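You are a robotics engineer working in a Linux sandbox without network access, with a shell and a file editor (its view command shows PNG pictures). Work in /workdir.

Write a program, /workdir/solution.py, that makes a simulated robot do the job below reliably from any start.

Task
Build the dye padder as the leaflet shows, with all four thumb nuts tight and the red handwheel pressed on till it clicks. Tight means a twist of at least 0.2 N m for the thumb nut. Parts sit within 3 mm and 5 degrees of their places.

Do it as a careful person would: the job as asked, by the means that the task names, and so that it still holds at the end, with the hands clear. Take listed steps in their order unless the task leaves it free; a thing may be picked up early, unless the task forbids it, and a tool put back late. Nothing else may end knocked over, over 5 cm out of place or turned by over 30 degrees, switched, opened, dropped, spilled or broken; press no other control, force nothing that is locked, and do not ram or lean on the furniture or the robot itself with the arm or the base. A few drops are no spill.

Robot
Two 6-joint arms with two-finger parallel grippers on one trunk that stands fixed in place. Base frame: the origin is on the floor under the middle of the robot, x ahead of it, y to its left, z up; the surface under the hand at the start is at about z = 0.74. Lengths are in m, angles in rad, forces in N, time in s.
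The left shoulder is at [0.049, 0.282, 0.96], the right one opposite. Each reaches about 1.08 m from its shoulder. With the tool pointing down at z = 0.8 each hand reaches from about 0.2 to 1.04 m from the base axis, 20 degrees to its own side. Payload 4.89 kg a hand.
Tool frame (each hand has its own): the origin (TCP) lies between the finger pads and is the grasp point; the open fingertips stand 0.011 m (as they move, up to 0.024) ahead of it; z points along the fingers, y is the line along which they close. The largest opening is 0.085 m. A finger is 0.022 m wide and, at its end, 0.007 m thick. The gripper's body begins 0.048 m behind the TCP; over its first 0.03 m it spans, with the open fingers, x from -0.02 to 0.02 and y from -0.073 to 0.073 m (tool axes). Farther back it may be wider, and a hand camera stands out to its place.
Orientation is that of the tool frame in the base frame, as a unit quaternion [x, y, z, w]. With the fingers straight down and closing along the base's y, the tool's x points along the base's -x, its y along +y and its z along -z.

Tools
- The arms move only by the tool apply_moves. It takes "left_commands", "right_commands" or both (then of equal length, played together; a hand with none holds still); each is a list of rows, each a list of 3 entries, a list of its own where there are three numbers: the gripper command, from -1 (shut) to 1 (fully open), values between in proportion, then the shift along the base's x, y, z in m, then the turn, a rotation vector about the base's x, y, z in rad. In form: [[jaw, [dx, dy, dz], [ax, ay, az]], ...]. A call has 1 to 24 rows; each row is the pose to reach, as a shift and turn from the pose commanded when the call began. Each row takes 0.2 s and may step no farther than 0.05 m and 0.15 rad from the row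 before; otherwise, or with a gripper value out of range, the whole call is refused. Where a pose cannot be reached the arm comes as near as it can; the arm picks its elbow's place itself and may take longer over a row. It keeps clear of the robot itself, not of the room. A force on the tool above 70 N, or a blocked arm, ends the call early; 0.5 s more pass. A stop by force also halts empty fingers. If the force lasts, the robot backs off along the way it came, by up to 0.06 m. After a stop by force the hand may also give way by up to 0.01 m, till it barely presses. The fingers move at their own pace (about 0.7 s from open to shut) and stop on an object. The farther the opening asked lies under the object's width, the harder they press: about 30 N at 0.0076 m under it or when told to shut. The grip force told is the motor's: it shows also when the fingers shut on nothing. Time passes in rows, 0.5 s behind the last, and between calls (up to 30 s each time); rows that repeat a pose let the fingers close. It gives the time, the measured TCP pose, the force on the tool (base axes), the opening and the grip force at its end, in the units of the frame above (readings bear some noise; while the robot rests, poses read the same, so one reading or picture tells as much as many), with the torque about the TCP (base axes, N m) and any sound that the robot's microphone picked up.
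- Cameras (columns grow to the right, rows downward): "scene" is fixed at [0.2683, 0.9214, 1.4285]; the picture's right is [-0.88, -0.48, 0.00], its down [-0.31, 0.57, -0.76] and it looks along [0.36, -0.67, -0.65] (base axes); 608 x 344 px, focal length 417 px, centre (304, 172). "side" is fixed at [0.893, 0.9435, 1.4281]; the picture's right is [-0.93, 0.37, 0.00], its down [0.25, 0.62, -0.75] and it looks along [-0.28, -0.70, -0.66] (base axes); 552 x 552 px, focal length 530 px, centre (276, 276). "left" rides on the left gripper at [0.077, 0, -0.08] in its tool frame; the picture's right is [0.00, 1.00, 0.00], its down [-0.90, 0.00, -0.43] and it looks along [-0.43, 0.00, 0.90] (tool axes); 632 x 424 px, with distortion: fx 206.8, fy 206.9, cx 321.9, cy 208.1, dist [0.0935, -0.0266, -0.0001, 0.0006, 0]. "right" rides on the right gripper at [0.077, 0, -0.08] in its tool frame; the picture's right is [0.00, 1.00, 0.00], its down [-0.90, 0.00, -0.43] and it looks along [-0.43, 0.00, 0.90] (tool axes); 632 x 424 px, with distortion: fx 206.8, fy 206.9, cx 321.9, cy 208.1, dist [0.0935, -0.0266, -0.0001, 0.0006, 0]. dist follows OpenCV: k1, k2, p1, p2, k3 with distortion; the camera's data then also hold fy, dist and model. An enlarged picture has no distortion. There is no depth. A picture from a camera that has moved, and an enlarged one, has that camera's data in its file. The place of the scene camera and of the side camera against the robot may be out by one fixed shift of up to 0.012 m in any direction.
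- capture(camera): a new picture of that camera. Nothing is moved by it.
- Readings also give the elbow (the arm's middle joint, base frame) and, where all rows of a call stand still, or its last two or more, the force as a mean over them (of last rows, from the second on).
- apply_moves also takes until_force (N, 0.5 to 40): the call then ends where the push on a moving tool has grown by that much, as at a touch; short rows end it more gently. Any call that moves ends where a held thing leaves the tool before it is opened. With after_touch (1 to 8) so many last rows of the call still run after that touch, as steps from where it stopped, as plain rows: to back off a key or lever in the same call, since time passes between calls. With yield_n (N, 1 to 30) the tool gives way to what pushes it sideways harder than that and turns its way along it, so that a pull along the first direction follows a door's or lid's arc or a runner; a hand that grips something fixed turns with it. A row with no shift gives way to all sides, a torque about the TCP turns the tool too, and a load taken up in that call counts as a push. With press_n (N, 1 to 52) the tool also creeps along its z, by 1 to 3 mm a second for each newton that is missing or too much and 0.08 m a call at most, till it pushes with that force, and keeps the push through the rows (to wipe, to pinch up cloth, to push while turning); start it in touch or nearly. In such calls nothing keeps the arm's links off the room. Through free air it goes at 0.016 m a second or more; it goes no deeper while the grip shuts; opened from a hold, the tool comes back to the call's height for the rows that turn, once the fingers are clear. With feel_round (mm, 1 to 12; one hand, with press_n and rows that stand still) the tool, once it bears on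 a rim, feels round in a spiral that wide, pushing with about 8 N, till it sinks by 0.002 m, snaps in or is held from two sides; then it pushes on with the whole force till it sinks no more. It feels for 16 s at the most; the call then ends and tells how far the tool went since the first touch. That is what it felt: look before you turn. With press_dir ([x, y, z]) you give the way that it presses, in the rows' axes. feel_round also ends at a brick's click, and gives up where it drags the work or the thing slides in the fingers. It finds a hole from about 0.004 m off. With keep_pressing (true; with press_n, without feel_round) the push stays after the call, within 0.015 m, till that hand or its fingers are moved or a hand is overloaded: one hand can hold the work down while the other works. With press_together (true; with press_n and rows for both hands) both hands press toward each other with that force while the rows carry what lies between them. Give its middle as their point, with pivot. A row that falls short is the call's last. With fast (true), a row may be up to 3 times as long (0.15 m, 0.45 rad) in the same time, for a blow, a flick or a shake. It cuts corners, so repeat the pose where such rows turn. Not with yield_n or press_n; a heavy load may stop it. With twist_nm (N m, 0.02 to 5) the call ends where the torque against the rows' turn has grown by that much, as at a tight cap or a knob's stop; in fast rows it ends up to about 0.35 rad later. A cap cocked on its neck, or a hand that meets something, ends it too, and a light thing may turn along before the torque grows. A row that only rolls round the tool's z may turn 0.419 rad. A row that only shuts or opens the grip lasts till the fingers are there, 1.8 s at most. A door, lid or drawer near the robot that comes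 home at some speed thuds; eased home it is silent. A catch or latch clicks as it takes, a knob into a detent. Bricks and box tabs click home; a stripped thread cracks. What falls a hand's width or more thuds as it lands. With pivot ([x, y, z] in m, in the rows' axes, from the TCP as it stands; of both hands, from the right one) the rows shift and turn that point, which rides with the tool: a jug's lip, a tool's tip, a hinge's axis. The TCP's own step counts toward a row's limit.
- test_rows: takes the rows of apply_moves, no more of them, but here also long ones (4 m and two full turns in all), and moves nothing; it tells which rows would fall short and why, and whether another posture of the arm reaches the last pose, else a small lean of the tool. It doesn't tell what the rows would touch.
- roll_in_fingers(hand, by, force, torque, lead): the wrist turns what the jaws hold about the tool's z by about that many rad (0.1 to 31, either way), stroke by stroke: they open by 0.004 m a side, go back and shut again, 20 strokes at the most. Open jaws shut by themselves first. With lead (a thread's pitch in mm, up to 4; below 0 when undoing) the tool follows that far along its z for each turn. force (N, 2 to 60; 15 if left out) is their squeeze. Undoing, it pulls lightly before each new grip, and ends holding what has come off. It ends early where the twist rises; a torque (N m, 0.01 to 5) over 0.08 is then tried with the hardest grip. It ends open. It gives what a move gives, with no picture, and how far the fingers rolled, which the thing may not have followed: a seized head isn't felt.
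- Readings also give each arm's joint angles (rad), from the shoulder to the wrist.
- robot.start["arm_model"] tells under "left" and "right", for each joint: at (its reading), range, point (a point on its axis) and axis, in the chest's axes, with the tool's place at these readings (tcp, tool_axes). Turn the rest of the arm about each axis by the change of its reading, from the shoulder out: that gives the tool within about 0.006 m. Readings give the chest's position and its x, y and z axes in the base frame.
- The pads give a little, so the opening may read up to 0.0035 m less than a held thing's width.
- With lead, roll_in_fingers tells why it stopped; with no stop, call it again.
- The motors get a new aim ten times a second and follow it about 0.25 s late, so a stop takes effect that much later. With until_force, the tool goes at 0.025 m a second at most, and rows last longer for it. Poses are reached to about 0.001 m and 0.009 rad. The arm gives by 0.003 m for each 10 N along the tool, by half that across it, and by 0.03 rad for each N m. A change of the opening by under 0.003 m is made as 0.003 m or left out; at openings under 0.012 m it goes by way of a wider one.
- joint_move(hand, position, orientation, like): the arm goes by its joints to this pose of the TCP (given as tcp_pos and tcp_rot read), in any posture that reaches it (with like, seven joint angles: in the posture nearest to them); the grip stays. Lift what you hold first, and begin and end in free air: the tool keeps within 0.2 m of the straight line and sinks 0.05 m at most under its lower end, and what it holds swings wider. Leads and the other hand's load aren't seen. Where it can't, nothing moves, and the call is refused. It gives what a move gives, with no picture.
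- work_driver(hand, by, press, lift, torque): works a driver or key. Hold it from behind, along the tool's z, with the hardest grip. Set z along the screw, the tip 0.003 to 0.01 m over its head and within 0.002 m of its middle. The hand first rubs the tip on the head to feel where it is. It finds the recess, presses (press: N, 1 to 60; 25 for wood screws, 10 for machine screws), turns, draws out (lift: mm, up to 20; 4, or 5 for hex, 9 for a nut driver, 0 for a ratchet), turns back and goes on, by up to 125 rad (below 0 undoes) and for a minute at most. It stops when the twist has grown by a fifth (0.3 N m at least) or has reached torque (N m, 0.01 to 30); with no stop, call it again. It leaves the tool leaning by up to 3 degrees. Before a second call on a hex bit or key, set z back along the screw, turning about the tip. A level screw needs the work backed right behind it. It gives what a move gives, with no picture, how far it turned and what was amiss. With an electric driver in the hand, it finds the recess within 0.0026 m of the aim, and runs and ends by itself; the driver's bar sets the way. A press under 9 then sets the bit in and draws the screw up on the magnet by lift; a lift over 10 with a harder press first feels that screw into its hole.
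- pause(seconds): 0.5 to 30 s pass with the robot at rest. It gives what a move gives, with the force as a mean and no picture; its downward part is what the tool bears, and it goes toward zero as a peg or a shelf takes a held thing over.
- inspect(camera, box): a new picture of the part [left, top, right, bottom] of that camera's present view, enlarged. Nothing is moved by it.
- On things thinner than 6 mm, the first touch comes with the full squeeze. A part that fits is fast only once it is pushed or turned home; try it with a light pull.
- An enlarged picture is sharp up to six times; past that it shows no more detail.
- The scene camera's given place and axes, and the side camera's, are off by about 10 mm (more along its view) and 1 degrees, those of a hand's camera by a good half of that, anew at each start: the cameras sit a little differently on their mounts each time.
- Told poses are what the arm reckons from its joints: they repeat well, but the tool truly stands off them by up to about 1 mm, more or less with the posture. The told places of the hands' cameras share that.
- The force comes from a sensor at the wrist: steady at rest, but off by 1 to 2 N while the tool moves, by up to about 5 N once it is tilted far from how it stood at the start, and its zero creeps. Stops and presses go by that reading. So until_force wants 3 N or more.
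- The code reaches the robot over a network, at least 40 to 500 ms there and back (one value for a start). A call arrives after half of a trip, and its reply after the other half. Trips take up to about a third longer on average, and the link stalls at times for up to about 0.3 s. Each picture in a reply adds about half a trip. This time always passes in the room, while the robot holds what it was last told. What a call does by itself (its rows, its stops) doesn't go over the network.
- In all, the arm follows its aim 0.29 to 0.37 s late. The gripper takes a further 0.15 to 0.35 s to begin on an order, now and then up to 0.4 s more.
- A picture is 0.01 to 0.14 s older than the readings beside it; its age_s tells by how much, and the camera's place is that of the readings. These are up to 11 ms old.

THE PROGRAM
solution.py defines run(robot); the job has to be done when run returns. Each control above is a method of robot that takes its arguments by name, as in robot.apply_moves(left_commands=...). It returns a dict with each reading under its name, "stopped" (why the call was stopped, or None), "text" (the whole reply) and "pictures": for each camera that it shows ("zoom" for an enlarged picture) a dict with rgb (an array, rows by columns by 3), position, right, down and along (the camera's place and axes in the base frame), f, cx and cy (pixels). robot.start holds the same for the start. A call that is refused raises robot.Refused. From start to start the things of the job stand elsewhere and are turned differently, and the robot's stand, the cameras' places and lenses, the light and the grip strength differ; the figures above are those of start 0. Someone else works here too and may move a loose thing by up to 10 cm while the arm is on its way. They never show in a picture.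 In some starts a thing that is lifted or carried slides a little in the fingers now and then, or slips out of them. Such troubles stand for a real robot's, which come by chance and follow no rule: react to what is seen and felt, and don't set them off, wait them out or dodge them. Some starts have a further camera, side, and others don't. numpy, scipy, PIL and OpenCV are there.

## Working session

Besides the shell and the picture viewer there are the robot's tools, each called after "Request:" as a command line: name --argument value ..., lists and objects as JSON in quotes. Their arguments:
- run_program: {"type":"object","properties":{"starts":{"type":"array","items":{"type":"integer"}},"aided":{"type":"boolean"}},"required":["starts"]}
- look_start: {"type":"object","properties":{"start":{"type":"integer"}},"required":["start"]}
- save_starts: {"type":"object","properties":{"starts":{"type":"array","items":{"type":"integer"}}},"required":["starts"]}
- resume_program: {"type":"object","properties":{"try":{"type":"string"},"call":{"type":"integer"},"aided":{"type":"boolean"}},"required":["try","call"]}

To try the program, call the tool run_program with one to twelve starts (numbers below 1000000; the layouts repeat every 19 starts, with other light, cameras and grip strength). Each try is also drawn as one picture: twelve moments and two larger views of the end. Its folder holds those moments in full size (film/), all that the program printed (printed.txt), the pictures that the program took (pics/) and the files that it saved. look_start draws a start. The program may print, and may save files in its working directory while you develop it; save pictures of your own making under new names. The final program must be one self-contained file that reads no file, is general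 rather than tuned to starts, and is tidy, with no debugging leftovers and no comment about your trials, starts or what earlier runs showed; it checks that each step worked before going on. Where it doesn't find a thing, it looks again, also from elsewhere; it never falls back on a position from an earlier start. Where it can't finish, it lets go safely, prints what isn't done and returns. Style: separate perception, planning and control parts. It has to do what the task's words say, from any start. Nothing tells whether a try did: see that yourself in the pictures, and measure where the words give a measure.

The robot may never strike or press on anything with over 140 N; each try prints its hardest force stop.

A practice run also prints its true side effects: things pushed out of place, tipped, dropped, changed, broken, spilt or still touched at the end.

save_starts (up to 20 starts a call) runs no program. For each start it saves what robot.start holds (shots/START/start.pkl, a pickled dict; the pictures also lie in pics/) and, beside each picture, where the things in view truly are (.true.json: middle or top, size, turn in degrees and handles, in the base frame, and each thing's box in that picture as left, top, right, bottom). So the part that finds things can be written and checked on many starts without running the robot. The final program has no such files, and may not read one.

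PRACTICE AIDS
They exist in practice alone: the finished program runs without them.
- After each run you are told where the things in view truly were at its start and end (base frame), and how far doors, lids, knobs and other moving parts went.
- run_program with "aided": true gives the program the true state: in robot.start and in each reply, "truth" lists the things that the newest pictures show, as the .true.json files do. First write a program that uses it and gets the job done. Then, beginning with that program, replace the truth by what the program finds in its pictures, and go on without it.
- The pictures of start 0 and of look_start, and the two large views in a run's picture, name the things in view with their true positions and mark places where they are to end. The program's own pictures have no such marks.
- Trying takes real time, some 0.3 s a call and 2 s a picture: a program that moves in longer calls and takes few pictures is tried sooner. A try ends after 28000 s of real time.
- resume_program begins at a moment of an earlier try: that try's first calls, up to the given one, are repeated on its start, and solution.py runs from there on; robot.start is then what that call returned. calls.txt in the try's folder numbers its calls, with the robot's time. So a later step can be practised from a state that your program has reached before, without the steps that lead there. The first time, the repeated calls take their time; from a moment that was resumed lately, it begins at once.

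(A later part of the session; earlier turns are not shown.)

```bash
cd /workdir && cat src/30_pictures.py src/35_fit.py src/50_hand.py exp/devtail.py ed.py
```

```text
# ---------------------------------------------------------------------------------------------
# Perception: pictures and the hand cameras' true mounts
# ---------------------------------------------------------------------------------------------

class Picture:
    """An enlarged, undistorted picture of a hand camera."""

    def __init__(self, data, mount, white, opening):
        self.rgb, self.white = data["rgb"], white
        self.f = data["f"]
        self.lens = np.array([[self.f, 0, data["cx"] - 0.5], [0, self.f, data["cy"] - 0.5], [0, 0, 1]])
        axes = Rotation.from_matrix(np.c_[data["right"], data["down"], data["along"]]).as_matrix()
        self.tool = pose(data["position"], axes) @ inverse(CAMERA_MOUNT)
        self.opening = opening
        self.camera = self.tool @ mount
        self.eye = self.camera[:3, 3]
        self.matrix = self.lens @ inverse(self.camera)[:3]
        self.size = self.rgb.shape[1::-1]

    def project(self, points):
        q = points @ self.matrix[:, :3].T + self.matrix[:, 3]
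        return q[..., :2] / np.maximum(q[..., 2:], 1e-3)

    def covers(self, pixels, margin=0):
        return np.all((pixels >= margin) & (pixels <= np.subtract(self.size, 1 + margin)), axis=-1)

    def rays(self, pixels):
        return unit(np.c_[pixels, np.ones(len(pixels))] @ np.linalg.inv(self.matrix[:, :3]).T)

    def colour_share(self, colour):
        tones = cv2.resize(self.rgb, None, fx=0.5, fy=0.5, interpolation=cv2.INTER_AREA) / self.white.astype(np.float32)
        return cv2.resize(colour_share(tones, colour).astype(np.float32), self.size)

    def plan_view(self, image, corner, cell, shape):
        """An image of this picture, laid on the level plane through corner: rows go along x, columns along y."""
        to_pixels = self.matrix @ np.array([[0, cell, corner[0]], [cell, 0, corner[1]], [0, 0, corner[2]], [0, 0, 1]])
        return cv2.warpPerspective(image, to_pixels, shape[::-1], flags=cv2.INTER_LINEAR | cv2.WARP_INVERSE_MAP,
                                   borderMode=cv2.BORDER_REPLICATE), \
            cv2.warpPerspective(np.ones(image.shape[:2], np.uint8), to_pixels, shape[::-1],
                                flags=cv2.INTER_NEAREST | cv2.WARP_INVERSE_MAP) > 0


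def grain(image, fine, coarse):
    """The fine pattern of an image, without its shading."""
    grey = np.log(cv2.cvtColor(image, cv2.COLOR_RGB2GRAY).astype(np.float32) + 20)
    return cv2.GaussianBlur(grey, (0, 0), fine) - cv2.GaussianBlur(grey, (0, 0), coarse)


def match_patches(first, second, half=20, reach=26):
    """Places in one plan view and the places where they are found again in another."""
    (a, a_seen), (b, b_seen) = first, second
    a_seen = ndimage.minimum_filter(a_seen, 2 * half + 9, mode="constant")
    b_seen = ndimage.minimum_filter(b_seen, 2 * half + 29, mode="constant")
    wide, pairs = half + reach, []
    for i, j in itertools.product(range(wide, len(a) - wide, 24), repeat=2):
        if not (a_seen[i, j] and b_seen[i, j]):
            continue
        likeness = cv2.matchTemplate(b[i - wide:i + wide + 1, j - wide:j + wide + 1],
                                     a[i - half:i + half + 1, j - half:j + half + 1], cv2.TM_CCOEFF_NORMED)
        _, best, _, (col, row) = cv2.minMaxLoc(likeness)
        if best < 0.45 or min(row, col) < 3 or max(row, col) > 2 * reach - 3:
            continue
        q = likeness[row - 1:row + 2, col - 1:col + 2]
        mixed = (q[2, 2] + q[0, 0] - q[0, 2] - q[2, 0]) / 4
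        bend = -np.array([[q[2, 1] + q[0, 1] - 2 * best, mixed], [mixed, q[1, 2] + q[1, 0] - 2 * best]])
        weak, strong = np.linalg.eigvalsh(bend)
        if weak > 0.25 * strong:
            rest = np.linalg.solve(bend, [(q[2, 1] - q[0, 1]) / 2, (q[1, 2] - q[1, 0]) / 2])
            pairs.append([[i, j], [i + row - reach + rest[0], j + col - reach + rest[1]]])
    return np.array(pairs, float).reshape(-1, 2, 2)


def find_mount(pictures, middle):
    """The camera's place on the tool at which the table's grain falls alike in all pictures."""
    cell, count = 0.7 * MM, 760
    corner = np.r_[middle[:2] - cell * count / 2, TABLE_Z]
    views = [p.plan_view(p.rgb, corner, cell, (count, count)) for p in pictures]
    views = [(grain(image, 1, 8), seen) for image, seen in views]
    owners, rays = [], []
    for pair in itertools.combinations(range(len(pictures)), 2):
        spots = corner + np.insert(match_patches(views[pair[0]], views[pair[1]]) * cell, 2, 0, axis=2)
        rays.append(np.stack([(spots[:, k] - pictures[n].eye) @ pictures[n].camera[:3, :3]
                              for k, n in enumerate(pair)], axis=1))
        owners += [pair] * len(spots)
    if len(owners) < 300:
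        raise Trouble("a hand's camera sees too little of the table's grain")
    rays, owners = np.concatenate(rays), np.array(owners)
    told = np.array([p.camera for p in pictures])

    def gaps(x):
        cameras = (told @ pose(x[:3], rot(x[3:6])))[owners]
        ways, eyes = np.einsum("nkij,nkj->nki", cameras[..., :3, :3], rays), cameras[..., :3, 3]
        spots = eyes + ways * (TABLE_Z + x[6] - eyes[..., 2:]) / ways[..., 2:]
        return (spots[:, 0] - spots[:, 1])[:, :2]

    x, leeway = np.zeros(7), np.r_[[0.01] * 3, [0.02] * 3, 0.001]
    for scale in np.array([8, 4, 2, 1, 0.6, 0.4, 0.4]) * MM:
        weight = 1 / (1 + (gaps(x) ** 2).sum(1, keepdims=True) / scale ** 2) / (0.004)
        x = least_squares(lambda x: np.r_[(gaps(x) * weight).ravel(), x / leeway], x, x_scale=MM, max_nfev=4).x
    if np.sum(np.linalg.norm(gaps(x), axis=1) < 0.6 * MM) < 250:
        raise Trouble("the pictures of a hand's camera do not agree")
    return inverse(pictures[0].tool) @ told[0] @ pose(x[:3], rot(x[3:6]))


# ---------------------------------------------------------------------------------------------
# Perception: fitting a shape to the edges in pictures
# ---------------------------------------------------------------------------------------------

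HUES = {"yellow": (-105, -63), "orange": (-85, -25), "red": (-25, 25), "blue": (100, 160), "green": (-178, -125)}


def score_of(thing):
    return thing.score


def ramp(value, zero, one):
    return np.clip((value - zero) / (one - zero), 0, 1)


def colour_share(tones, colour):
    """How surely each tone (the table's being white) is of that colour, from 0 to 1."""
    red, green, blue = np.moveaxis(np.log(tones + 0.02), -1, 0)
    a, b = red - green, blue - green
    if colour == "black":
        return ramp(np.maximum(green, red), np.log(0.8), np.log(0.63)) * ramp(np.hypot(a, b), 0.3, 0.2)
    hue, (low, high) = np.degrees(np.arctan2(b, a)), HUES[colour]
    return ramp(np.hypot(a, b), 0.2, 0.35) * ramp(np.minimum(hue - low, high - hue), -3, 3)


def visible_outline(picture, thing, screens):
    """The thing's outline in the base frame, without what the fingers and the screening things hide."""
    points, across, border = thing.kind.shape.outline(apply(inverse(thing.pose), picture.eye))
    points, across = apply(thing.pose, points), across @ thing.pose[:3, :3].T
    seen = np.flatnonzero(picture.covers(picture.project(points), 4))
    in_picture, starts = len(seen), points + 3 * MM * unit(picture.eye - points)
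    sight = thing.position - picture.eye
    hiders = [gripper(picture.tool, picture.opening, whole=False)]
    for other in screens:
        offset = other.position - picture.eye
        if other is not thing and np.linalg.norm(offset - np.clip(offset @ sight / (sight @ sight), 0, 1) * sight) \
                < other.kind.shape.radius + thing.kind.shape.radius:
            hiders.append(other)
    for other in hiders:
        back = inverse(other.pose)
        seen = seen[~other.kind.shape.hides(apply(back, starts[seen]), apply(back, picture.eye), 0.8 * MM)]
    return points[seen], across[seen], border[seen], in_picture


def trace_edges(picture, thing, reach, screens):
    """For each outline point: the picture's edges on a short line across it, by offset and strength."""
    points, across, border, in_picture = visible_outline(picture, thing, screens)
    if len(points) < 3:
        return None
    pixel = np.linalg.norm(points - picture.eye, axis=1).mean() / picture.f
    step = max(0.8 * pixel, reach / 7)
    along = np.cross(across, unit(points - picture.eye))
    spots = (points[:, None, None] + np.arange(-9, 10)[:, None, None] * step * across[:, None, None]
             + np.array([-1.5, 0, 1.5])[:, None] * step * along[:, None, None])
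    pixels = picture.project(spots).astype(np.float32).reshape(len(points), -1, 2)
    tones = cv2.remap(picture.rgb, pixels, None, cv2.INTER_LINEAR, borderMode=cv2.BORDER_REPLICATE)
    tones = tones.reshape(len(points), -1, 3, 3).mean(2) / picture.white
    slope = np.linalg.norm(tones[:, 2:] - tones[:, :-2], axis=2) / (tones.mean((1, 2))[:, None] + 0.25)
    before, peak, after = slope[:, :-2], slope[:, 1:-1], slope[:, 2:]
    offsets = step * (np.arange(-7, 8) + np.clip((after - before) / (4 * peak - 2 * (before + after) + 1e-9), -1, 1))
    strength = (peak >= before) * (peak > after) * np.maximum(peak - 0.02, 0) / (peak + 0.08)
    if thing.kind.colour:
        share = colour_share(tones, thing.kind.colour)
        inner, outer = share[:, :-4], share[:, 4:]
        agrees = np.where(border[:, None], inner * (1 - 0.4 * outer), 0.6 * np.maximum(inner, outer))
        coloured = thing.kind.shape.is_coloured(apply(inverse(thing.pose), points))
        strength *= 0.25 + 0.75 * np.where(coloured[:, None], agrees, 0.6)
    return points, across, offsets, strength, np.full(len(points), np.hypot(0.5 * pixel, 0.25 * MM)), [in_picture]


def fit(thing, pictures, screens=(), reaches=(6, 3, 1.5), leeway=FREE, axes=np.eye(3)):
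    """The thing moved to where its outline lies on the pictures' edges, with a score from 0 to 1 for the match.

    leeway tells how far it may shift along and turn about the given axes; reaches are in mm.
    """
    found = Thing(thing.kind, thing.pose)
    prior = np.kron(np.eye(2), axes.T) / leeway[:, None]
    for reach in np.multiply(reaches, MM):
        traces = [t for t in (trace_edges(p, found, reach, screens) for p in pictures) if t]
        if not traces:
            return Thing(thing.kind, thing.pose)
        points, across, offsets, strength, blur, in_picture = (np.concatenate(column) for column in zip(*traces))
        levers = np.c_[across, np.cross(points - found.position, across)]
        drift, step, rows = difference(thing.pose, found.pose), np.zeros(6), np.arange(len(points))
        for window in np.array([0.7, 0.5, 0.35, 0.25, 0.2]) * reach:
            width = np.maximum(window, 1.2 * blur)
            match = strength * np.exp(-0.5 * ((offsets - (levers @ step)[:, None]) / width[:, None]) ** 2)
            best = match.argmax(1)
            weight = match[rows, best] / (4 * np.hypot(blur, window / 2) ** 2)
            step = np.linalg.solve(levers.T @ (levers * weight[:, None]) + prior.T @ prior,
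                                   levers.T @ (weight * offsets[rows, best]) - prior.T @ prior @ drift)
        found.pose = nudged(found.pose, step)
    miss = (offsets - (levers @ step)[:, None]) / (1.5 * blur[:, None])
    matched = (ramp(strength, 0, 0.45) * np.exp(-0.5 * miss ** 2)).max(1)
    bearings = (across @ np.transpose([level(n * np.pi / 8) for n in range(8)])) ** 2
    found.score = matched.sum() / (len(points) + 5)
    found.weakest = (matched @ bearings / (bearings.sum(0) + 1e-3)).min()
    found.seen = len(points) / in_picture.sum()
    return found


# ---------------------------------------------------------------------------------------------
# Control: one hand
# ---------------------------------------------------------------------------------------------

ROWS_PER_CALL = 24
NUT_TORQUE = 0.3


class Hand:
    """An arm with its gripper and camera. tool is where it stands; held is a thing with its pose in the tool's frame."""

    def __init__(self, robot, name):
        self.robot, self.name, self.side = robot, name, SIDES[name]
        self.lens = robot.start["pictures"][name]
        self.mount, self.white = CAMERA_MOUNT, np.ones(3)
        self.jaw, self.held, self.bias, self.heard = 1.0, None, np.zeros(3), ""
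        self.note(robot.start)
        self.tool = self.reading

    def note(self, reply):
        self.reading = pose(reply[self.name + "_tcp_pos"] + self.bias,
                            Rotation.from_quat(reply[self.name + "_tcp_rot"]).as_matrix())
        self.opening = float(np.clip(reply[self.name + "_gripper_width"], 0, FULL_OPENING))
        self.grips = self.opening > 1.5 * MM and reply[self.name + "_grasp_force"] > 0.8
        self.heard += str(reply.get("heard") or "")
        return reply

    def carried(self):
        return Thing(self.held.kind, self.tool @ self.held.pose)

    def play(self, tools, **options):
        """One call of the robot's moves. Returns why it was stopped, if it was."""
        rows = [[self.jaw, step[:3].tolist(), step[3:].tolist()] for step in (difference(self.tool, T) for T in tools)]
        stopped = self.note(self.robot.apply_moves(**{self.name + "_commands": rows}, **options))["stopped"] or ""
        start, self.tool = self.tool, self.reading
        if "as was asked" in stopped:
            way = unit((tools[-1] - start)[:3, 3])
            self.tool = shifted(start, way * ((self.reading - start)[:3, 3] @ way))
        if self.held and not self.grips:
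            name, self.held = self.held.kind.name, None
            raise Trouble(f"the {name} slipped out of the fingers")
        return stopped

    def follow(self, tools, **options):
        """Moves through tool poses. Tells whether a touch stopped the tool on the way."""
        for _ in range(len(tools) // ROWS_PER_CALL + 4):
            rows = tools[:ROWS_PER_CALL]
            stopped = self.play(rows, **options)
            off = difference(self.reading, rows[-1])
            if "left the tool" in stopped:
                tools = tools[nearest(rows, self.reading):]
                continue
            if stopped and options:
                return True
            if stopped:
                break
            if np.linalg.norm(off[:3]) > 0.012 or np.linalg.norm(off[3:]) > 0.1:
                raise OutOfReach(f"the {self.name} arm fell short")
            self.tool, tools = rows[-1], tools[ROWS_PER_CALL:]
            if not tools:
                return False
        raise Trouble(f"the {self.name} arm was held up: {stopped}")

    def feel_round(self, way, radius):
        """Bears lightly along way and feels round till what is held sinks in."""
        self.play([self.tool] * 2, press_n=8, feel_round=radius / MM, press_dir=way.tolist())

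    def move(self, *corners, step=0.045):
        tools = [self.tool]
        for corner in corners:
            tools += between(self.side, tools[-1], corner, step) + [corner]
        self.follow(tools[1:])

    def feel(self, goal, step, force=5.0):
        """Moves straight towards the goal in steps of that length. Tells whether it touched something."""
        return self.follow(between(self.side, self.tool, goal, step), until_force=force)

    def set_jaws(self, opening):
        jaw = float(np.clip(2 * opening / FULL_OPENING - 1, -1, 1))
        if jaw != self.jaw:
            self.jaw = jaw
            self.follow([self.tool])

    def close(self, opening):
        """Closes the jaws to that opening and lets them settle. Tells whether they grip something."""
        self.set_jaws(opening)
        self.follow([self.tool] * 2)
        return self.grips

    def release(self, opening):
        self.held = None
        self.set_jaws(opening)

    def screw(self, turn):
        """Turns the nut between the jaws by up to that much. Returns why that was stopped, if it was."""
        reply = self.note(self.robot.roll_in_fingers(hand=self.name, by=turn, torque=NUT_TORQUE, lead=PITCH / MM))
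        self.tool, self.jaw = self.reading, 2 * self.opening / FULL_OPENING - 1
        return reply["stopped"] or ""

    def inspect(self, box):
        data = self.robot.inspect(camera=self.name, box=[int(edge) for edge in box])["pictures"]["zoom"]
        picture = Picture(data, self.mount, self.white, self.opening)
        self.bias += 0.3 * (picture.tool[:3, 3] - self.reading[:3, 3])
        self.tool = self.reading = picture.tool
        return picture

    def look(self, points, margin):
        """A picture that is enlarged to just show the points and that much around them."""
        seen = apply(inverse(self.tool @ self.mount), points)
        depth = np.maximum(seen[:, 2:], 0.03)
        flat = np.concatenate([(seen[:, :2] + way * margin) / depth for way in (-1, 1)])
        square, (first, second, *_) = np.minimum(dot(flat, flat), 2.5)[:, None], self.lens["dist"]
        pixels = flat * (1 + first * square + second * square ** 2) * self.lens["f"] + [self.lens["cx"], self.lens["cy"]]
        size = np.array(self.lens["rgb"].shape[1::-1])
        low, high = np.clip([pixels.min(0), pixels.max(0)], 0, size)
        half = size / 2 * max(((high - low) / size).max(), 1 / 6)
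        middle = np.clip((low + high) / 2, half, size - half)
        return self.inspect(np.r_[middle - half, middle + half])


# ---- development hooks ----
import pickle, time, traceback, os, sys
np.set_printoptions(precision=1, suppress=True, linewidth=200)
KINDS = {k.name: k for k in PARTS + [BASE, TRAY, PEG_TRAY, SADDLE_TRAY]}
enc = lambda t: t and (t.kind.name, t.pose.copy(), t.score)
def dec(e):
    if not e: return None
    t = Thing(KINDS[e[0]], e[1]); t.score = e[2]; return t
class Counted:
    def __init__(s, robot): s.r, s.n, s.start, s.Refused, s.last, s.t = robot, 0, robot.start, robot.Refused, robot.start, 0
    def __getattr__(s, name):
        f = getattr(s.r, name)
        def g(**k):
            s.n += 1; assert s.n < 1400; t0 = time.time(); s.last = r = f(**k); h = k.get('hand') or k.get('camera') or ('left' if 'left_commands' in k else 'right'); s.t = r.get('t') or s.t
            TRACE.write(f"{s.n} {name} {h} {len(k.get(h + '_commands', []))} {[x for x in k if 'commands' not in x and x not in ('box', 'camera')]} t={r.get('t')} real {time.time() - t0:.1f} F{r.get(h + '_ft_force')} M{r.get(h + '_moment')} w{r.get(h + '_gripper_width')} g{r.get(h + '_grasp_force')} p{r.get(h + '_tcp_pos')} { {k: v for k, v in r.items() if not k.startswith(('left_', 'right_', 'chest', 'left joints', 'right joints')) and k not in ('t', 'text', 'pictures', 'truth') and v and 'as was asked' not in str(v)} or ''} {'TOUCH' * ('as was asked' in (r.get('stopped') or ''))}\n"); return r
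        return g
TRACE = open('trace.txt', 'w', buffering=1); B = R = None
def state(b):
    sc = b.scene
    return dict(base=enc(sc.base), trays=[enc(t) for t in sc.trays], loose=[enc(t) for t in sc.loose], n=len(sc.filled))
def checkpoint(b, name=''):
    d = state(b); sc = b.scene
    d.update(table=sc.table, ground=sc.ground.astype(np.float32), calls=R.n, side=b.side, begun=b.begun, fastened=b.fastened, hands={s: dict({k: v for k, v in vars(h).items() if k not in ('robot', 'held', 'heard', 'lens')}, held=enc(h.held)) for s, h in b.hands.items()})
    pickle.dump(d, open(f'ck{R.n}.pkl', 'wb')); TRACE.write(f'CHECKPOINT {R.n} {name} filled {len(sc.filled)}\n')
def restore(robot, f):
    d = pickle.load(open(f, 'rb')); b = Builder.__new__(Builder); robot.n = d['calls']; sc = b.scene = Scene(); b.mishaps = (Trouble, robot.Refused, ValueError)
    sc.table = d['table']; sc.ground = d['ground']; sc.high_ground = highest_around(sc.ground, .05); sc.base = dec(d['base']); sc.trays = [dec(e) for e in d['trays']]; sc.loose = [dec(e) for e in d['loose']]; sc.filled = LEAFLET[:d['n']]
    b.hands = {}; b.failed_side = None; b.side = d.get('side', -1); b.begun = d.get('begun', False); b.fastened = d.get('fastened', False); lenses = None
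    for s, v in d['hands'].items():
        h = b.hands[s] = Hand.__new__(Hand); vars(h).update(v); h.robot = robot; h.heard = ''; h.grips = v.get('grips', False); h.held = dec(v['held'])
        if 'lens' not in v: h.lens = pickle.load(open(os.path.dirname(f) + '/lens.pkl', 'rb'))[s]
    return b
_inspect = Hand.inspect
def inspect(self, box):
    p = _inspect(self, box); fr = sys._getframe(1); tags = []
    while fr: tags.append(fr.f_code.co_name); fr = fr.f_back
    d = dict(R.last['pictures']['zoom']); d['rgb'] = cv2.imencode('.png', d['rgb'])[1]
    pickle.dump(dict(d, hand=self.name, width=self.opening, tags=tags, call=R.n, mount=self.mount, white=self.white, held=enc(self.held), scene=state(B)), PICS); PICS.flush()
    return p
Hand.inspect = inspect; PICS = open('pics.pkl', 'wb')
_fit = fit
def fit(thing, pictures, *a, **k):
    r = _fit(thing, pictures, *a, **k); who = sys._getframe(1).f_code.co_name
    if who.startswith(('refit_base', 'refind')): TRACE.write(f'  {who} {r.kind.name} {r.score:.2f} seen {r.seen:.2f} moved {difference(thing.pose, r.pose) * 1000}\n')
    return r
_refit_held = refit_held
def refit_held(part, picture, screens, shifts):
    r = _refit_held(part, picture, screens, shifts); TRACE.write(f'  held {r.kind.name} {r.score:.2f} seen {r.seen:.2f} moved {difference(part.pose, r.pose) * 1000}\n'); return r
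_search_held = search_held
def search_held(part, picture, screens):
    r = _search_held(part, picture, screens); TRACE.write(f'  search {r.kind.name} {r.score:.2f} seen {r.seen:.2f} moved {difference(part.pose, r.pose) * 1000}\n'); return r
_find_seated = find_seated
def find_seated(scene, seat, way, pictures, tilt):
    part = _find_seated(scene, seat, way, pictures, tilt); place = scene.seated(seat).pose
    if not part: TRACE.write(f'SEATED {len(scene.filled)} none\n'); return part
    d, a = part.misfit(place)
    TRACE.write(f'SEATED {len(scene.filled)} {seat.kind.name} {part.score:.2f} seen {part.seen:.2f} {(inverse(scene.base.pose)[:3, :3] @ (part.position - place[:3, 3])) * 1000} {d * 1000:.1f} mm {np.degrees(a):.1f} deg\n')
    return part
def wrap_method(name, after):
    f = getattr(Builder, name)
    def g(self, *a, **k):
        r = f(self, *a, **k); after(self, r); return r
    setattr(Builder, name, g)
def surveyed(b, r):
    TRACE.write('FOUND ' + '; '.join(f'{t.kind.name} {t.score:.2f} ({t.position[0] * 1000:.0f} {t.position[1] * 1000:.0f} {t.position[2] * 1000:.0f})' for t in [b.scene.base] + b.scene.loose) + '\n'); checkpoint(b, 'surveyed')
wrap_method('survey', surveyed); wrap_method('mount', lambda b, r: checkpoint(b)); wrap_method('draw_base', lambda b, r: checkpoint(b, 'drawn'))
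wrap_method('straighten', lambda b, r: r and print(R.n, len(b.scene.filled), 'STRAIGHTENED')); wrap_method('slide', lambda b, r: TRACE.write(f'SLIDE {r}\n')); wrap_method('mend', lambda b, r: print(R.n, len(b.scene.filled), 'MENDED'))
_print = print
def print(*a):
    TRACE.write(' '.join(map(str, a)) + '\n')
    if str(a[0]).startswith('Setback'): TRACE.write(traceback.format_exc()); checkpoint(B, 'trouble'); a = (R.n, len(B.scene.filled)) + a
    _print(*a)
def run(robot):
    global B, R
    R = Counted(robot); t0 = time.time()
    B = restore(R, min(RESUME, key=lambda f: sum(np.linalg.norm(v['reading'][:3, 3] - robot.start[v['name'] + '_tcp_pos']) for v in pickle.load(open(f, 'rb'))['hands'].values()))) if RESUME else Builder(R)
    pickle.dump({s: dict(h.lens, rgb=np.zeros(h.lens['rgb'].shape[:2] + (0,))) for s, h in B.hands.items()}, open('lens.pkl', 'wb'))
    try: main(B)
    except Exception as e: print('FAILED at call', R.n, repr(e)); TRACE.write(traceback.format_exc()); checkpoint(B, 'failed')
    print('filled', len(B.scene.filled), 'calls', R.n, 'robot %.0f real %.0f' % (R.t, time.time() - t0))
def sub(f, a, b, n=1):
    f='/workdir/src/'+f if '/' not in f else f
    s=open(f).read(); assert s.count(a)==n,(f,a,s.count(a)); open(f,'w').write(s.replace(a,b))
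def cut(f, a, b, new):
    f='/workdir/src/'+f if '/' not in f else f
    s=open(f).read(); i=s.index(a); j=s.index(b,i) if b else len(s); open(f,'w').write(s[:i]+new+s[j:])
```

```bash
cd /workdir && cat src/42_grasps.py src/44_drag.py; cat lib.py f.sh t55.py t59.py t62.py
```

```text
# ---------------------------------------------------------------------------------------------
# Planning: grasps
# ---------------------------------------------------------------------------------------------

SLACK, TIGHT, STEEPEST_LEAN = 4 * MM, 1 * MM, np.radians(62)


class Grasp(NamedTuple):
    """The tool's pose in a part's frame, and the part's width there."""
    tool: np.ndarray
    width: float
    cost: float

    @property
    def opening(self):
        return min(max(self.width + 2 * SLACK, 0.014), FULL_OPENING)


class Transfer(NamedTuple):
    """How a hand takes a part and the pose in which it sets it down."""
    cost: float
    side: int
    grasp: Grasp
    pick: np.ndarray
    goal: np.ndarray


@functools.cache
def grasps_of(kind):
    """All grasps of a kind; those cost least whose pads bear widely, deeply and near the part's middle."""
    grasps = []
    for face, axis in kind.pinches:
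        centre, half, closing = face[:3], face[3:6], np.eye(3)[axis]
        spots = half * list(itertools.product(*[[0] if k == axis else spread(2 * half[k], MM) for k in range(3)]))
        for angle in np.arange(24) * np.pi / 12:
            approach = rot(angle * closing) @ np.roll(closing, 1)
            across = np.cross(closing, approach)
            for offset in np.multiply((0, -1, 1), 0.012 if (spots @ across).max() > 0.025 else 0.008):
                under = spots[np.abs(spots @ across - offset) < 9 * MM]
                depths = under @ approach - (under @ approach).min()
                for bite in np.array([6, 8, 10, 13, 17, 22, 28]) * MM:
                    bearing = under[depths < bite - 2 * MM]
                    cost = (2 * MM / np.sqrt(bearing.var(0).sum()) + 2 * MM / bite + 10 * abs(offset)
                            + 5 * np.linalg.norm(bearing.mean(0)))
                    tcp = centre + offset * across + ((under @ approach).min() + bite - tip_ahead(2 * half[axis])) * approach
                    grasps += [Grasp(pose(tcp, np.c_[way * across, way * closing, approach]), 2 * half[axis], cost)
                               for way in ((1,) if kind.is_round else (1, -1))]
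                    if bite > depths.max() + 9 * MM:
                        break
    return grasps


def same_poses(kind, place):
    """The poses in which a part looks as it does in that one."""
    poses = place @ kind.alike
    if not kind.is_round:
        return poses
    return np.array([T @ pose(axes=rot((heading(T[2]) + step * np.pi / 12) * EZ)) for T in poses for step in range(24)])


def finger_gaps(scene, tool, grasp, way, without):
    """The room round the gripper when it opens at a tool pose, and when it moves what it holds along way from there."""
    for back in (0, 0.012, 0.04):
        yield from scene.gaps(gripper(drawn_back(tool, back), grasp.opening), SLACK)
    for out in (0, 0.012, 0.03):
        yield from scene.gaps(gripper(shifted(tool, out * unit(way)), grasp.width), SLACK, without)


def hold_cost(scene, side, tool, grasp, way, without):
    """The cost of holding a part at a tool pose and of moving it along way from there; infinite if it can't be done."""
    arms = [Arm(side, end) for end in (tool, drawn_back(tool, 0.04), shifted(tool, way))]
    if not all(scene.suits(arm, 0.012) for arm in arms):
        return np.inf
    least = SLACK
    for gap in finger_gaps(scene, tool, grasp, way, without):
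        if gap < TIGHT:
            return np.inf
        least = min(least, gap)
    return 100 * (SLACK - least) + 0.03 * abs(arms[0].roll) + 3 * max(arms[2].span - 0.72, 0)


def plan_transfer(scene, side, part, goals, way, steepest=STEEPEST_LEAN):
    """The cheapest way for one hand to bring a part to one of the goal poses, coming from along way; or None."""
    grasps = grasps_of(part.kind)
    approaches, sights = (np.array([grasp.tool[:3, :3] @ ahead for grasp in grasps]) for ahead in (EZ, SIGHT))
    ends = [(same_poses(part.kind, part.pose), scene, 0.04 * EZ), (np.array(goals), scene.without(part), way)]
    leans = [np.arccos(np.clip(-approaches @ poses[:, 2, :3].T, -1, 1)) for poses, *_ in ends]
    poor_sight = 0.5 * unit(way)[2] * (1 - (sights @ ends[1][0][:, 2, :3].T) ** 2)
    leans = [np.where(leans[0] < STEEPEST_LEAN, 0.6 * leans[0], np.inf),
             np.where(leans[1] < steepest, leans[1] + poor_sight, np.inf)]
    bounds = leans[0].min(1) + leans[1].min(1) + [grasp.cost for grasp in grasps]
    best = Transfer(np.inf, side, None, None, None)
    for n in np.argsort(bounds):
        if bounds[n] >= best.cost:
            break
        total, chosen = bounds[n], []
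        for (poses, around, leaving), lean in zip(ends, leans):
            extra, place = best.cost - total, None
            for k in np.argsort(lean[n], kind="stable"):
                if lean[n, k] == np.inf or (cost := lean[n, k] - lean[n].min()) >= extra:
                    break
                cost += hold_cost(around, side, poses[k] @ grasps[n].tool, grasps[n], leaving, part)
                if cost < extra:
                    extra, place = cost, poses[k]
            if place is None:
                break
            total, chosen = total + extra, chosen + [place]
        else:
            best = Transfer(total, side, grasps[n], chosen[0] @ grasps[n].tool, chosen[1])
    return best if best.grasp else None


def entry(scene, seat):
    """The shift from a seat to where its part is clear of the posts, or of the shaft."""
    if seat.kind is WHEEL:
        return 0.024 * scene.base.pose[:3, 0]
    return (TABLE_Z + (POST_TOP + 6) * MM - scene.seated(seat).hull()[:, 2].min()) * EZ


def plan_mounting(scene, sides, part, seat):
    """A transfer of a part to its seat by the first hand that can do it, or None. A nut is held square, for turning."""
    goals, steepest = same_poses(part.kind, scene.seated(seat).pose), 0.05 if part.kind is NUT else STEEPEST_LEAN
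    return first(plan_transfer(scene, side, part, goals, entry(scene, seat), steepest) for side in sides)


def can_insert(scene, held, width, seat, goal):
    """Whether a part can be brought to the goal in its seat as it now lies in the fingers."""
    grasp = Grasp(inverse(held.pose), width, 0)
    return min(finger_gaps(scene, goal @ grasp.tool, grasp, entry(scene, seat), None)) > -MM


def resting_places(scene, part, seat):
    """Poses for a part on a free spot that both hands reach, for each way it can lie; those most like its seat first."""
    reach = np.max([np.linalg.norm(MAP_POINTS[..., :2] - arm_root(side)[:2], axis=-1) for side in (-1, 1)], axis=0)
    room = np.minimum(scene.room(scene.things(part)), scene.room(scene.padder()) - 0.02)
    worth = np.minimum(room, 0.1) - np.maximum(reach - 0.8, 0) - np.maximum(0.34 - MAP_POINTS[..., 0], 0) - 0.02 * reach
    spot, kind = MAP_POINTS[np.unravel_index(worth.argmax(), MAP_SHAPE)], part.kind
    ups = same_poses(kind, seat.pose)[:, 2, :3]
    for rest in sorted(kind.rests, key=lambda rest: -(ups @ rest[2]).max()):
        place = spot - (kind.shape.hull @ rest[2]).min() * EZ
        yaws = [0] if kind.is_round and abs(rest[2, 2]) > 0.99 else np.arange(12) * np.pi / 6
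        yield [T for yaw in yaws for T in same_poses(kind, pose(place, rot(yaw * EZ) @ rest))[::2 if kind.is_round else 1]]


def plan_turning(scene, sides, part, seat):
    """A transfer to a free spot, where the part lies as nearly as can be as it will in its seat; or None."""
    return first(plan_transfer(scene, side, part, goals, 0.04 * EZ)
                 for goals in resting_places(scene, part, seat) for side in sides)


def plan_laying_down(scene, side, held, width, seat):
    """A pose on a free spot for a part that is in the hand already; or None."""
    grasp = Grasp(inverse(held.pose), width, 0)
    for goals in resting_places(scene, held, seat):
        for goal in sorted(goals, key=lambda goal: (goal @ grasp.tool)[2, 2]):
            if hold_cost(scene, side, goal @ grasp.tool, grasp, 0.04 * EZ, None) < np.inf:
                return goal
    return None


# ---------------------------------------------------------------------------------------------
# Planning: drawing the base to where both hands reach it
# ---------------------------------------------------------------------------------------------

HITCH = 0.147
POST_SPOTS = np.array(POSTS) @ [MM, 1j * MM]
PLATE_RIM = BASE.shape.hull[BASE.shape.hull[:, 2] < MM][::3, :2] @ [1, 1j]


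def cells_of(spots):
    return map_cells(np.stack([spots.real, spots.imag], axis=-1))


def trail(middle, turn, post, ends, steps):
    """How the base follows a post that is drawn straight to each of ends. Places and turns are complex numbers."""
    start = middle + turn * post
    ahead, path = np.full(ends.shape, turn * post / abs(post)), []
    for step in range(1, steps + 1):
        ahead = HITCH * ahead + (ends - start) / steps
        ahead /= np.abs(ahead)
        turns = ahead * abs(post) / post
        path.append((start + (ends - start) * step / steps - turns * post, turns))


def site_cost(room, middles, turns):
    """How badly the base stands for the work; zero where all is well."""
    posts = middles[..., None] + turns[..., None] * POST_SPOTS
    reach = np.max([np.abs(posts - arm_root(side)[:2] @ [1, 1j]).max(-1) for side in (-1, 1)], axis=0)
    clear = room[cells_of(middles[..., None] + turns[..., None] * PLATE_RIM)].min(-1)
    return (10 * np.maximum(reach - 0.8, 0) + 10 * np.maximum(0.03 - clear, 0)
            + 10 * np.maximum(0.31 + 0.6 * np.maximum(np.abs(posts.imag) - 0.12, 0) - posts.real, 0).max(-1))


def pulls(room, middle, turn):
    """The pulls that keep the base clear of all else, best first: cost, post, its end, the base's place and turn."""
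    grid = np.arange(-0.4, 0.41, 0.02)
    shifts = (grid[:, None] + 1j * grid).ravel()
    margin = min(0.012, room[cells_of(middle + turn * PLATE_RIM)].min() - MM)
    options = []
    for post in POST_SPOTS:
        ends = middle + turn * post + shifts[(np.abs(np.angle(shifts / (turn * post))) < 1.9) & (np.abs(shifts) > 0.03)]
        middles, turns = trail(middle, turn, post, ends, 20).transpose(1, 0, 2)
        clear = room[cells_of(middles[..., None] + turns[..., None] * PLATE_RIM)].min((0, 2))
        costs = (site_cost(room, middles[-1], turns[-1]) + 0.2 * np.abs(ends - middle - turn * post)
                 + 3 * np.maximum(0.03 - clear, 0))
        options += [(costs[n], post, ends[n], middles[-1, n], turns[-1, n]) for n in np.flatnonzero(clear >= margin)]
    return sorted(options, key=lambda option: option[0])


def plan_pull(scene):
    """A hand's side and its tool poses for drawing the base to a better place; None if it stands well enough."""
    room, base = scene.room(scene.things(scene.base)), scene.base.pose
    middle, turn = base[:2, 3] @ [1, 1j], base[:2, 0] @ [1, 1j]
    now = site_cost(room, np.array(middle), np.array(turn))
    if now < 0.25:
        return None
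    for cost, post, end, *_ in pulls(room, middle, turn)[:200]:
        if cost > now - 0.05:
            break
        steps = int(abs(end - middle - turn * post) / 0.01) + 1
        path = [(middle, turn)] + list(trail(middle, turn, post, np.array([end]), steps)[..., 0])
        ahead = np.angle(sum((end - middle - turn * post) / t for _, t in path))
        for side, yaw in itertools.product((1, -1), (ahead - np.pi / 2, ahead + np.pi / 2)):
            grip = tool_pose((post.real, post.imag, (POST_TOP - 32) * MM), yaw)
            tools = [pose((m.real, m.imag, TABLE_Z), rot(np.angle(t) * EZ)) @ grip for m, t in path]
            if (all(scene.suits(Arm(side, tool)) for tool in tools + [drawn_back(tools[0], 0.08), drawn_back(tools[-1], 0.08)])
                    and all(min(scene.gaps(gripper(tool, 0.024), SLACK, scene.base)) >= SLACK for tool in tools[::3])):
                return side, tools
    return None
import glob, time, pickle, json, sys
from mont import mont
import numpy as np, cv2
def _load(g, upto='99'):
    for f in sorted(glob.glob('/workdir/src/[0-9]*.py')):
        if f.split('/')[-1][:2] <= upto: exec(compile(open(f).read(), f, 'exec'), g)
_load(globals())
np.set_printoptions(precision=2, suppress=True, linewidth=200)
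def loadlog(d):
    L = pickle.load(open(d + '/log.pkl', 'rb'))
    for p in L: p['rgb'] = cv2.imdecode(p['rgb'], 1)
    return L
def truth(s):
    return json.load(open(f'/workdir/shots/{s % 19}/pics/000_scene.true.json'))['things']
def pictures(run, s, tag=None, cal=None):
    L = loadlog(f'/workdir/runs/{run}_start{s}'); cal = cal or pickle.load(open(f'/workdir/cal{run}.pkl', 'rb')); out = []
    white = {h: np.median([np.median(p['rgb'].reshape(-1, 3), 0) for p in L if p['tag'] == 'cal' and p['hand'] == h], 0) for h in ('left', 'right')}
    for p in L:
        if tag is None or p['tag'] == tag:
            M = cal[s, p['hand']]
            if M.shape != (4, 4): M = CAMERA_MOUNT @ pose(M[:3], rot(M[3:6]))
            q = Picture(p, M, white[p['hand']], p['width']); q.tag = p['tag']; q.hand = p['hand']; out.append(q)
    return out
def overlay(p, things, screens=(), k=2, crop=True, gamma=0.8, pad=12):
    im = cv2.resize(np.clip(255 * (p.rgb[:, :, ::-1] / 255.) ** gamma, 0, 255).astype(np.uint8), None, fx=k, fy=k, interpolation=cv2.INTER_CUBIC); U = []
    for t in things:
        X, _, b, _ = visible_outline(p, t, screens); u = (p.project(X) + .5) * k - .5; U.append(u)
        for (x, y), bb in zip(u, b): cv2.circle(im, (int(x * 8), int(y * 8)), 8, (255, 0, 255) if bb else (255, 255, 0), -1, cv2.LINE_AA, 3)
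    U = np.concatenate(U) if U else []
    if crop and len(U):
        lo = np.maximum(U.min(0) - pad * k, 0).astype(int); hi = (U.max(0) + pad * k).astype(int); im = im[lo[1]:hi[1], lo[0]:hi[0]]
    return im.copy()
def tile(ims, out, W=1600, H=None):
    if H: ims = [cv2.resize(i, None, fx=H / i.shape[0], fy=H / i.shape[0], interpolation=cv2.INTER_AREA if H < i.shape[0] else cv2.INTER_CUBIC) for i in ims]
    rows = [[]]
    for i in ims:
        i = i[:, :W]
        if sum(j.shape[1] + 2 for j in rows[-1]) + i.shape[1] > W: rows.append([])
        rows[-1].append(i)
    rows = [r for r in rows if r]
    o = np.zeros((sum(max(i.shape[0] for i in r) + 2 for r in rows), max(sum(i.shape[1] + 2 for i in r) for r in rows), 3), np.uint8); y = 0
    for r in rows:
        x = 0
        for i in r: o[y:y + i.shape[0], x:x + i.shape[1]] = i; x += i.shape[1] + 2
        y += max(i.shape[0] for i in r) + 2
    cv2.imwrite(out, o)
def label(im, text):
    cv2.putText(im, text, (2, 11), 0, .42, (0, 0, 0), 3); cv2.putText(im, text, (2, 11), 0, .42, (0, 255, 255), 1); return im
KINDS={k.name:k for k in PARTS+[BASE,TRAY,PEG_TRAY,SADDLE_TRAY]}
def save_scene(sc,f):
    enc=lambda t:(t.kind.name,t.pose,t.score)
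    pickle.dump(dict(table=sc.table,ground=sc.ground.astype(np.float32),base=enc(sc.base),trays=[enc(t) for t in sc.trays],loose=[enc(t) for t in sc.loose],n=len(sc.filled)),open(f,'wb'))
def load_scene(f):
    d=pickle.load(open(f,'rb')); sc=Scene()
    def dec(e): t=Thing(KINDS[e[0]],e[1]); t.score=e[2]; return t
    sc.table=d['table']; sc.ground=d['ground']; sc.high_ground=highest_around(sc.ground,.05); sc.base=dec(d['base']); sc.trays=[dec(e) for e in d['trays']]; sc.loose=[dec(e) for e in d['loose']]; sc.filled=LEAFLET[:d['n']]
    return sc
def dec(e):
    if not e: return None
    t=Thing(KINDS[e[0]],e[1]); t.score=e[2]; return t
def runpics(run, want=None):
    f=open(f'/workdir/runs/{run}/pics.pkl','rb'); out=[]
    while True:
        try: d=pickle.load(f)
        except Exception: return out
        if want and not want(d): continue
        d['rgb']=cv2.imdecode(d['rgb'],1); p=Picture(d,d['mount'],d['white'],d['width'])
        p.tags,p.hand,p.call,p.held=d['tags'],d['hand'],d['call'],dec(d['held']); sc=p.scene=Scene(); s=d['scene']
        sc.base=dec(s['base']); sc.trays=[dec(e) for e in s['trays']]; sc.loose=[dec(e) for e in s['loose']]; sc.filled=LEAFLET[:s['n']]
        p.carried=p.held and Thing(p.held.kind,p.tool@p.held.pose); out.append(p)
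def load_ck(run, n):
    f=f'/workdir/runs/{run}/ck{n}.pkl'; d=pickle.load(open(f,'rb')); return load_scene(f), d['hands']
def show(T): return f"{T[:3,3]} lean {np.degrees(lean_and_yaw(T)[0][:2])} yaw {np.degrees(lean_and_yaw(T)[1]):.0f}"
#!/bin/bash
./tr.sh $1 $2 $3 ${4:-130} | grep -v "^  File\|^    \|Traceback\|run_path\|CHECKP\|^$\|^During" | sed -e "s/\['press_n','feel_round','press_dir'\]/FR/; s/t=[0-9.]* //"
from lib import *
import os,re
best={}
for d in sorted(glob.glob('runs/0*_start*')):
    if not os.path.exists(d+'/trace.txt'): continue
    m=re.search(r'CHECKPOINT (\d+) surveyed filled 0',open(d+'/trace.txt').read())
    if m and int(m.group(1))<130: best[int(d.split('start')[1])%19]=(d[5:],int(m.group(1)))
if len(sys.argv)==1: print(best); sys.exit()
for lay in range(int(sys.argv[1]),19,2):
    if lay not in best: print(lay,'-'); continue
    sc,_=load_ck(*best[lay]); s=f'{lay} {sc.base.position[:2]} '
    for k in range(5):
        pull=plan_pull(sc)
        if not pull: break
        side,tools=pull; sc.base.pose=tools[-1]@inverse(inverse(sc.base.pose)@tools[0]); s+=f'>{sc.base.position[:2]}'
    b=sc.base.pose; room=sc.room(sc.things(sc.base)); s+=' yaw %.0f cost %.2f '%(np.degrees(heading(b[:3,0])),site_cost(room,np.array(b[:2,3]@[1,1j]),np.array(b[:2,0]@[1,1j])))
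    posts=apply(b,[[x*MM,y*MM,0.16] for x,y in POSTS])
    s+=' spare '+' '.join('%.0f/%.0f'%tuple(Arm(side,tool_pose(p)).spare*1000 for side in (1,-1)) for p in posts)
    print(s,flush=True)
from lib import *
import os
# offline check of plan_carry and of mending plans on recorded scenes
for run in sorted(glob.glob('runs/022_start*')):
    cks=sorted(int(os.path.basename(f)[2:-4]) for f in glob.glob(run+'/ck*.pkl')); done=set(); out=[]
    for c in cks:
        d=pickle.load(open(f'{run}/ck{c}.pkl','rb'))
        if d['n'] in done or d['n'] not in (2,3,8,10,13,14,15,16,17,18) or not d['base']: continue
        done.add(d['n']); sc=load_scene(f'{run}/ck{c}.pkl'); seat=sc.empty_seats()[0]
        parts=[p for p in sc.loose if p.kind is seat.kind]
        if not parts: continue
        t=plan_mounting(sc,(1,-1),parts[0],seat)
        if not t: continue
        sc.loose.remove(parts[0]); held=Thing(seat.kind,inverse(t.grasp.tool)); way=entry(sc,seat)
        goal=shifted(t.goal,way+.01*unit(way))@t.grasp.tool; start=shifted(t.pick,.04*EZ); t0=time.time()
        try: path=plan_carry(sc,t.side,start,goal,t.grasp.width,held)
        except Trouble as e: out.append(f'{d["n"]}:FAIL'); continue
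        dt=time.time()-t0; direct=plan_travel(sc,t.side,start,goal,t.grasp.width,held)
        def info(path):
            tools=[start]
            for c in path: tools+=between(t.side,tools[-1],c,.045)+[c]
            P=np.array([apply(inverse(sc.base.pose)@T,held.position) for T in tools]); return len(tools)-1,int((OVER_TROUGH.distance(P)<0).sum())
        out.append('%d:%d/%d>%d/%d %.1fs'%(d['n'],*info(direct),*info(path),dt))
        if d['n']==18:
            w=sc.seated(seat); w.pose=shifted(w.pose,.005*unit(way)); sc.loose.append(w); out.append('again %s'%bool(plan_mounting(sc,(1,-1),w,seat)))
    print(run[5:],' | '.join(out),flush=True)
from lib import *
import collections
SNUG=np.array([0.002,0.002,0.001,0.005,0.005,0.005])
runs=sorted(glob.glob('runs/02[26]_start*'))[int(sys.argv[1])::2]; out=[]
for run in runs:
    P=runpics(run[5:],lambda d:'examine' in d['tags'])
    groups=[]
    for p in P:
        if groups and p.call-groups[-1][-1].call<=3 and len(groups[-1])<3 and len(p.scene.filled)==len(groups[-1][0].scene.filled): groups[-1].append(p)
        else: groups.append([p])
    for G in groups:
        sc=G[0].scene; seat=sc.empty_seats()[0]
        sc.base.pose=(refit_base(sc,G,[sc.seated(seat)]) or sc.base).pose; S=sc.seated(seat)
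        a=max((fit(g,G,sc.things(),(6,3,1.5,1)) for g in both_ways(S)),key=score_of)
        b=fit(S,G,sc.things(),(3,1.5,1),SNUG); c=fit(S,G,sc.things(),(2,1.5,1))
        out.append((run[5:],G[-1].call,len(sc.filled),seat.kind.name,[(f.score,f.seen,f.misfit(S.pose)[0]*1000,np.degrees(f.misfit(S.pose)[1])) for f in (a,b,c)]))
pickle.dump(out,open(f'/tmp/t62_{sys.argv[1]}.pkl','wb'))
```

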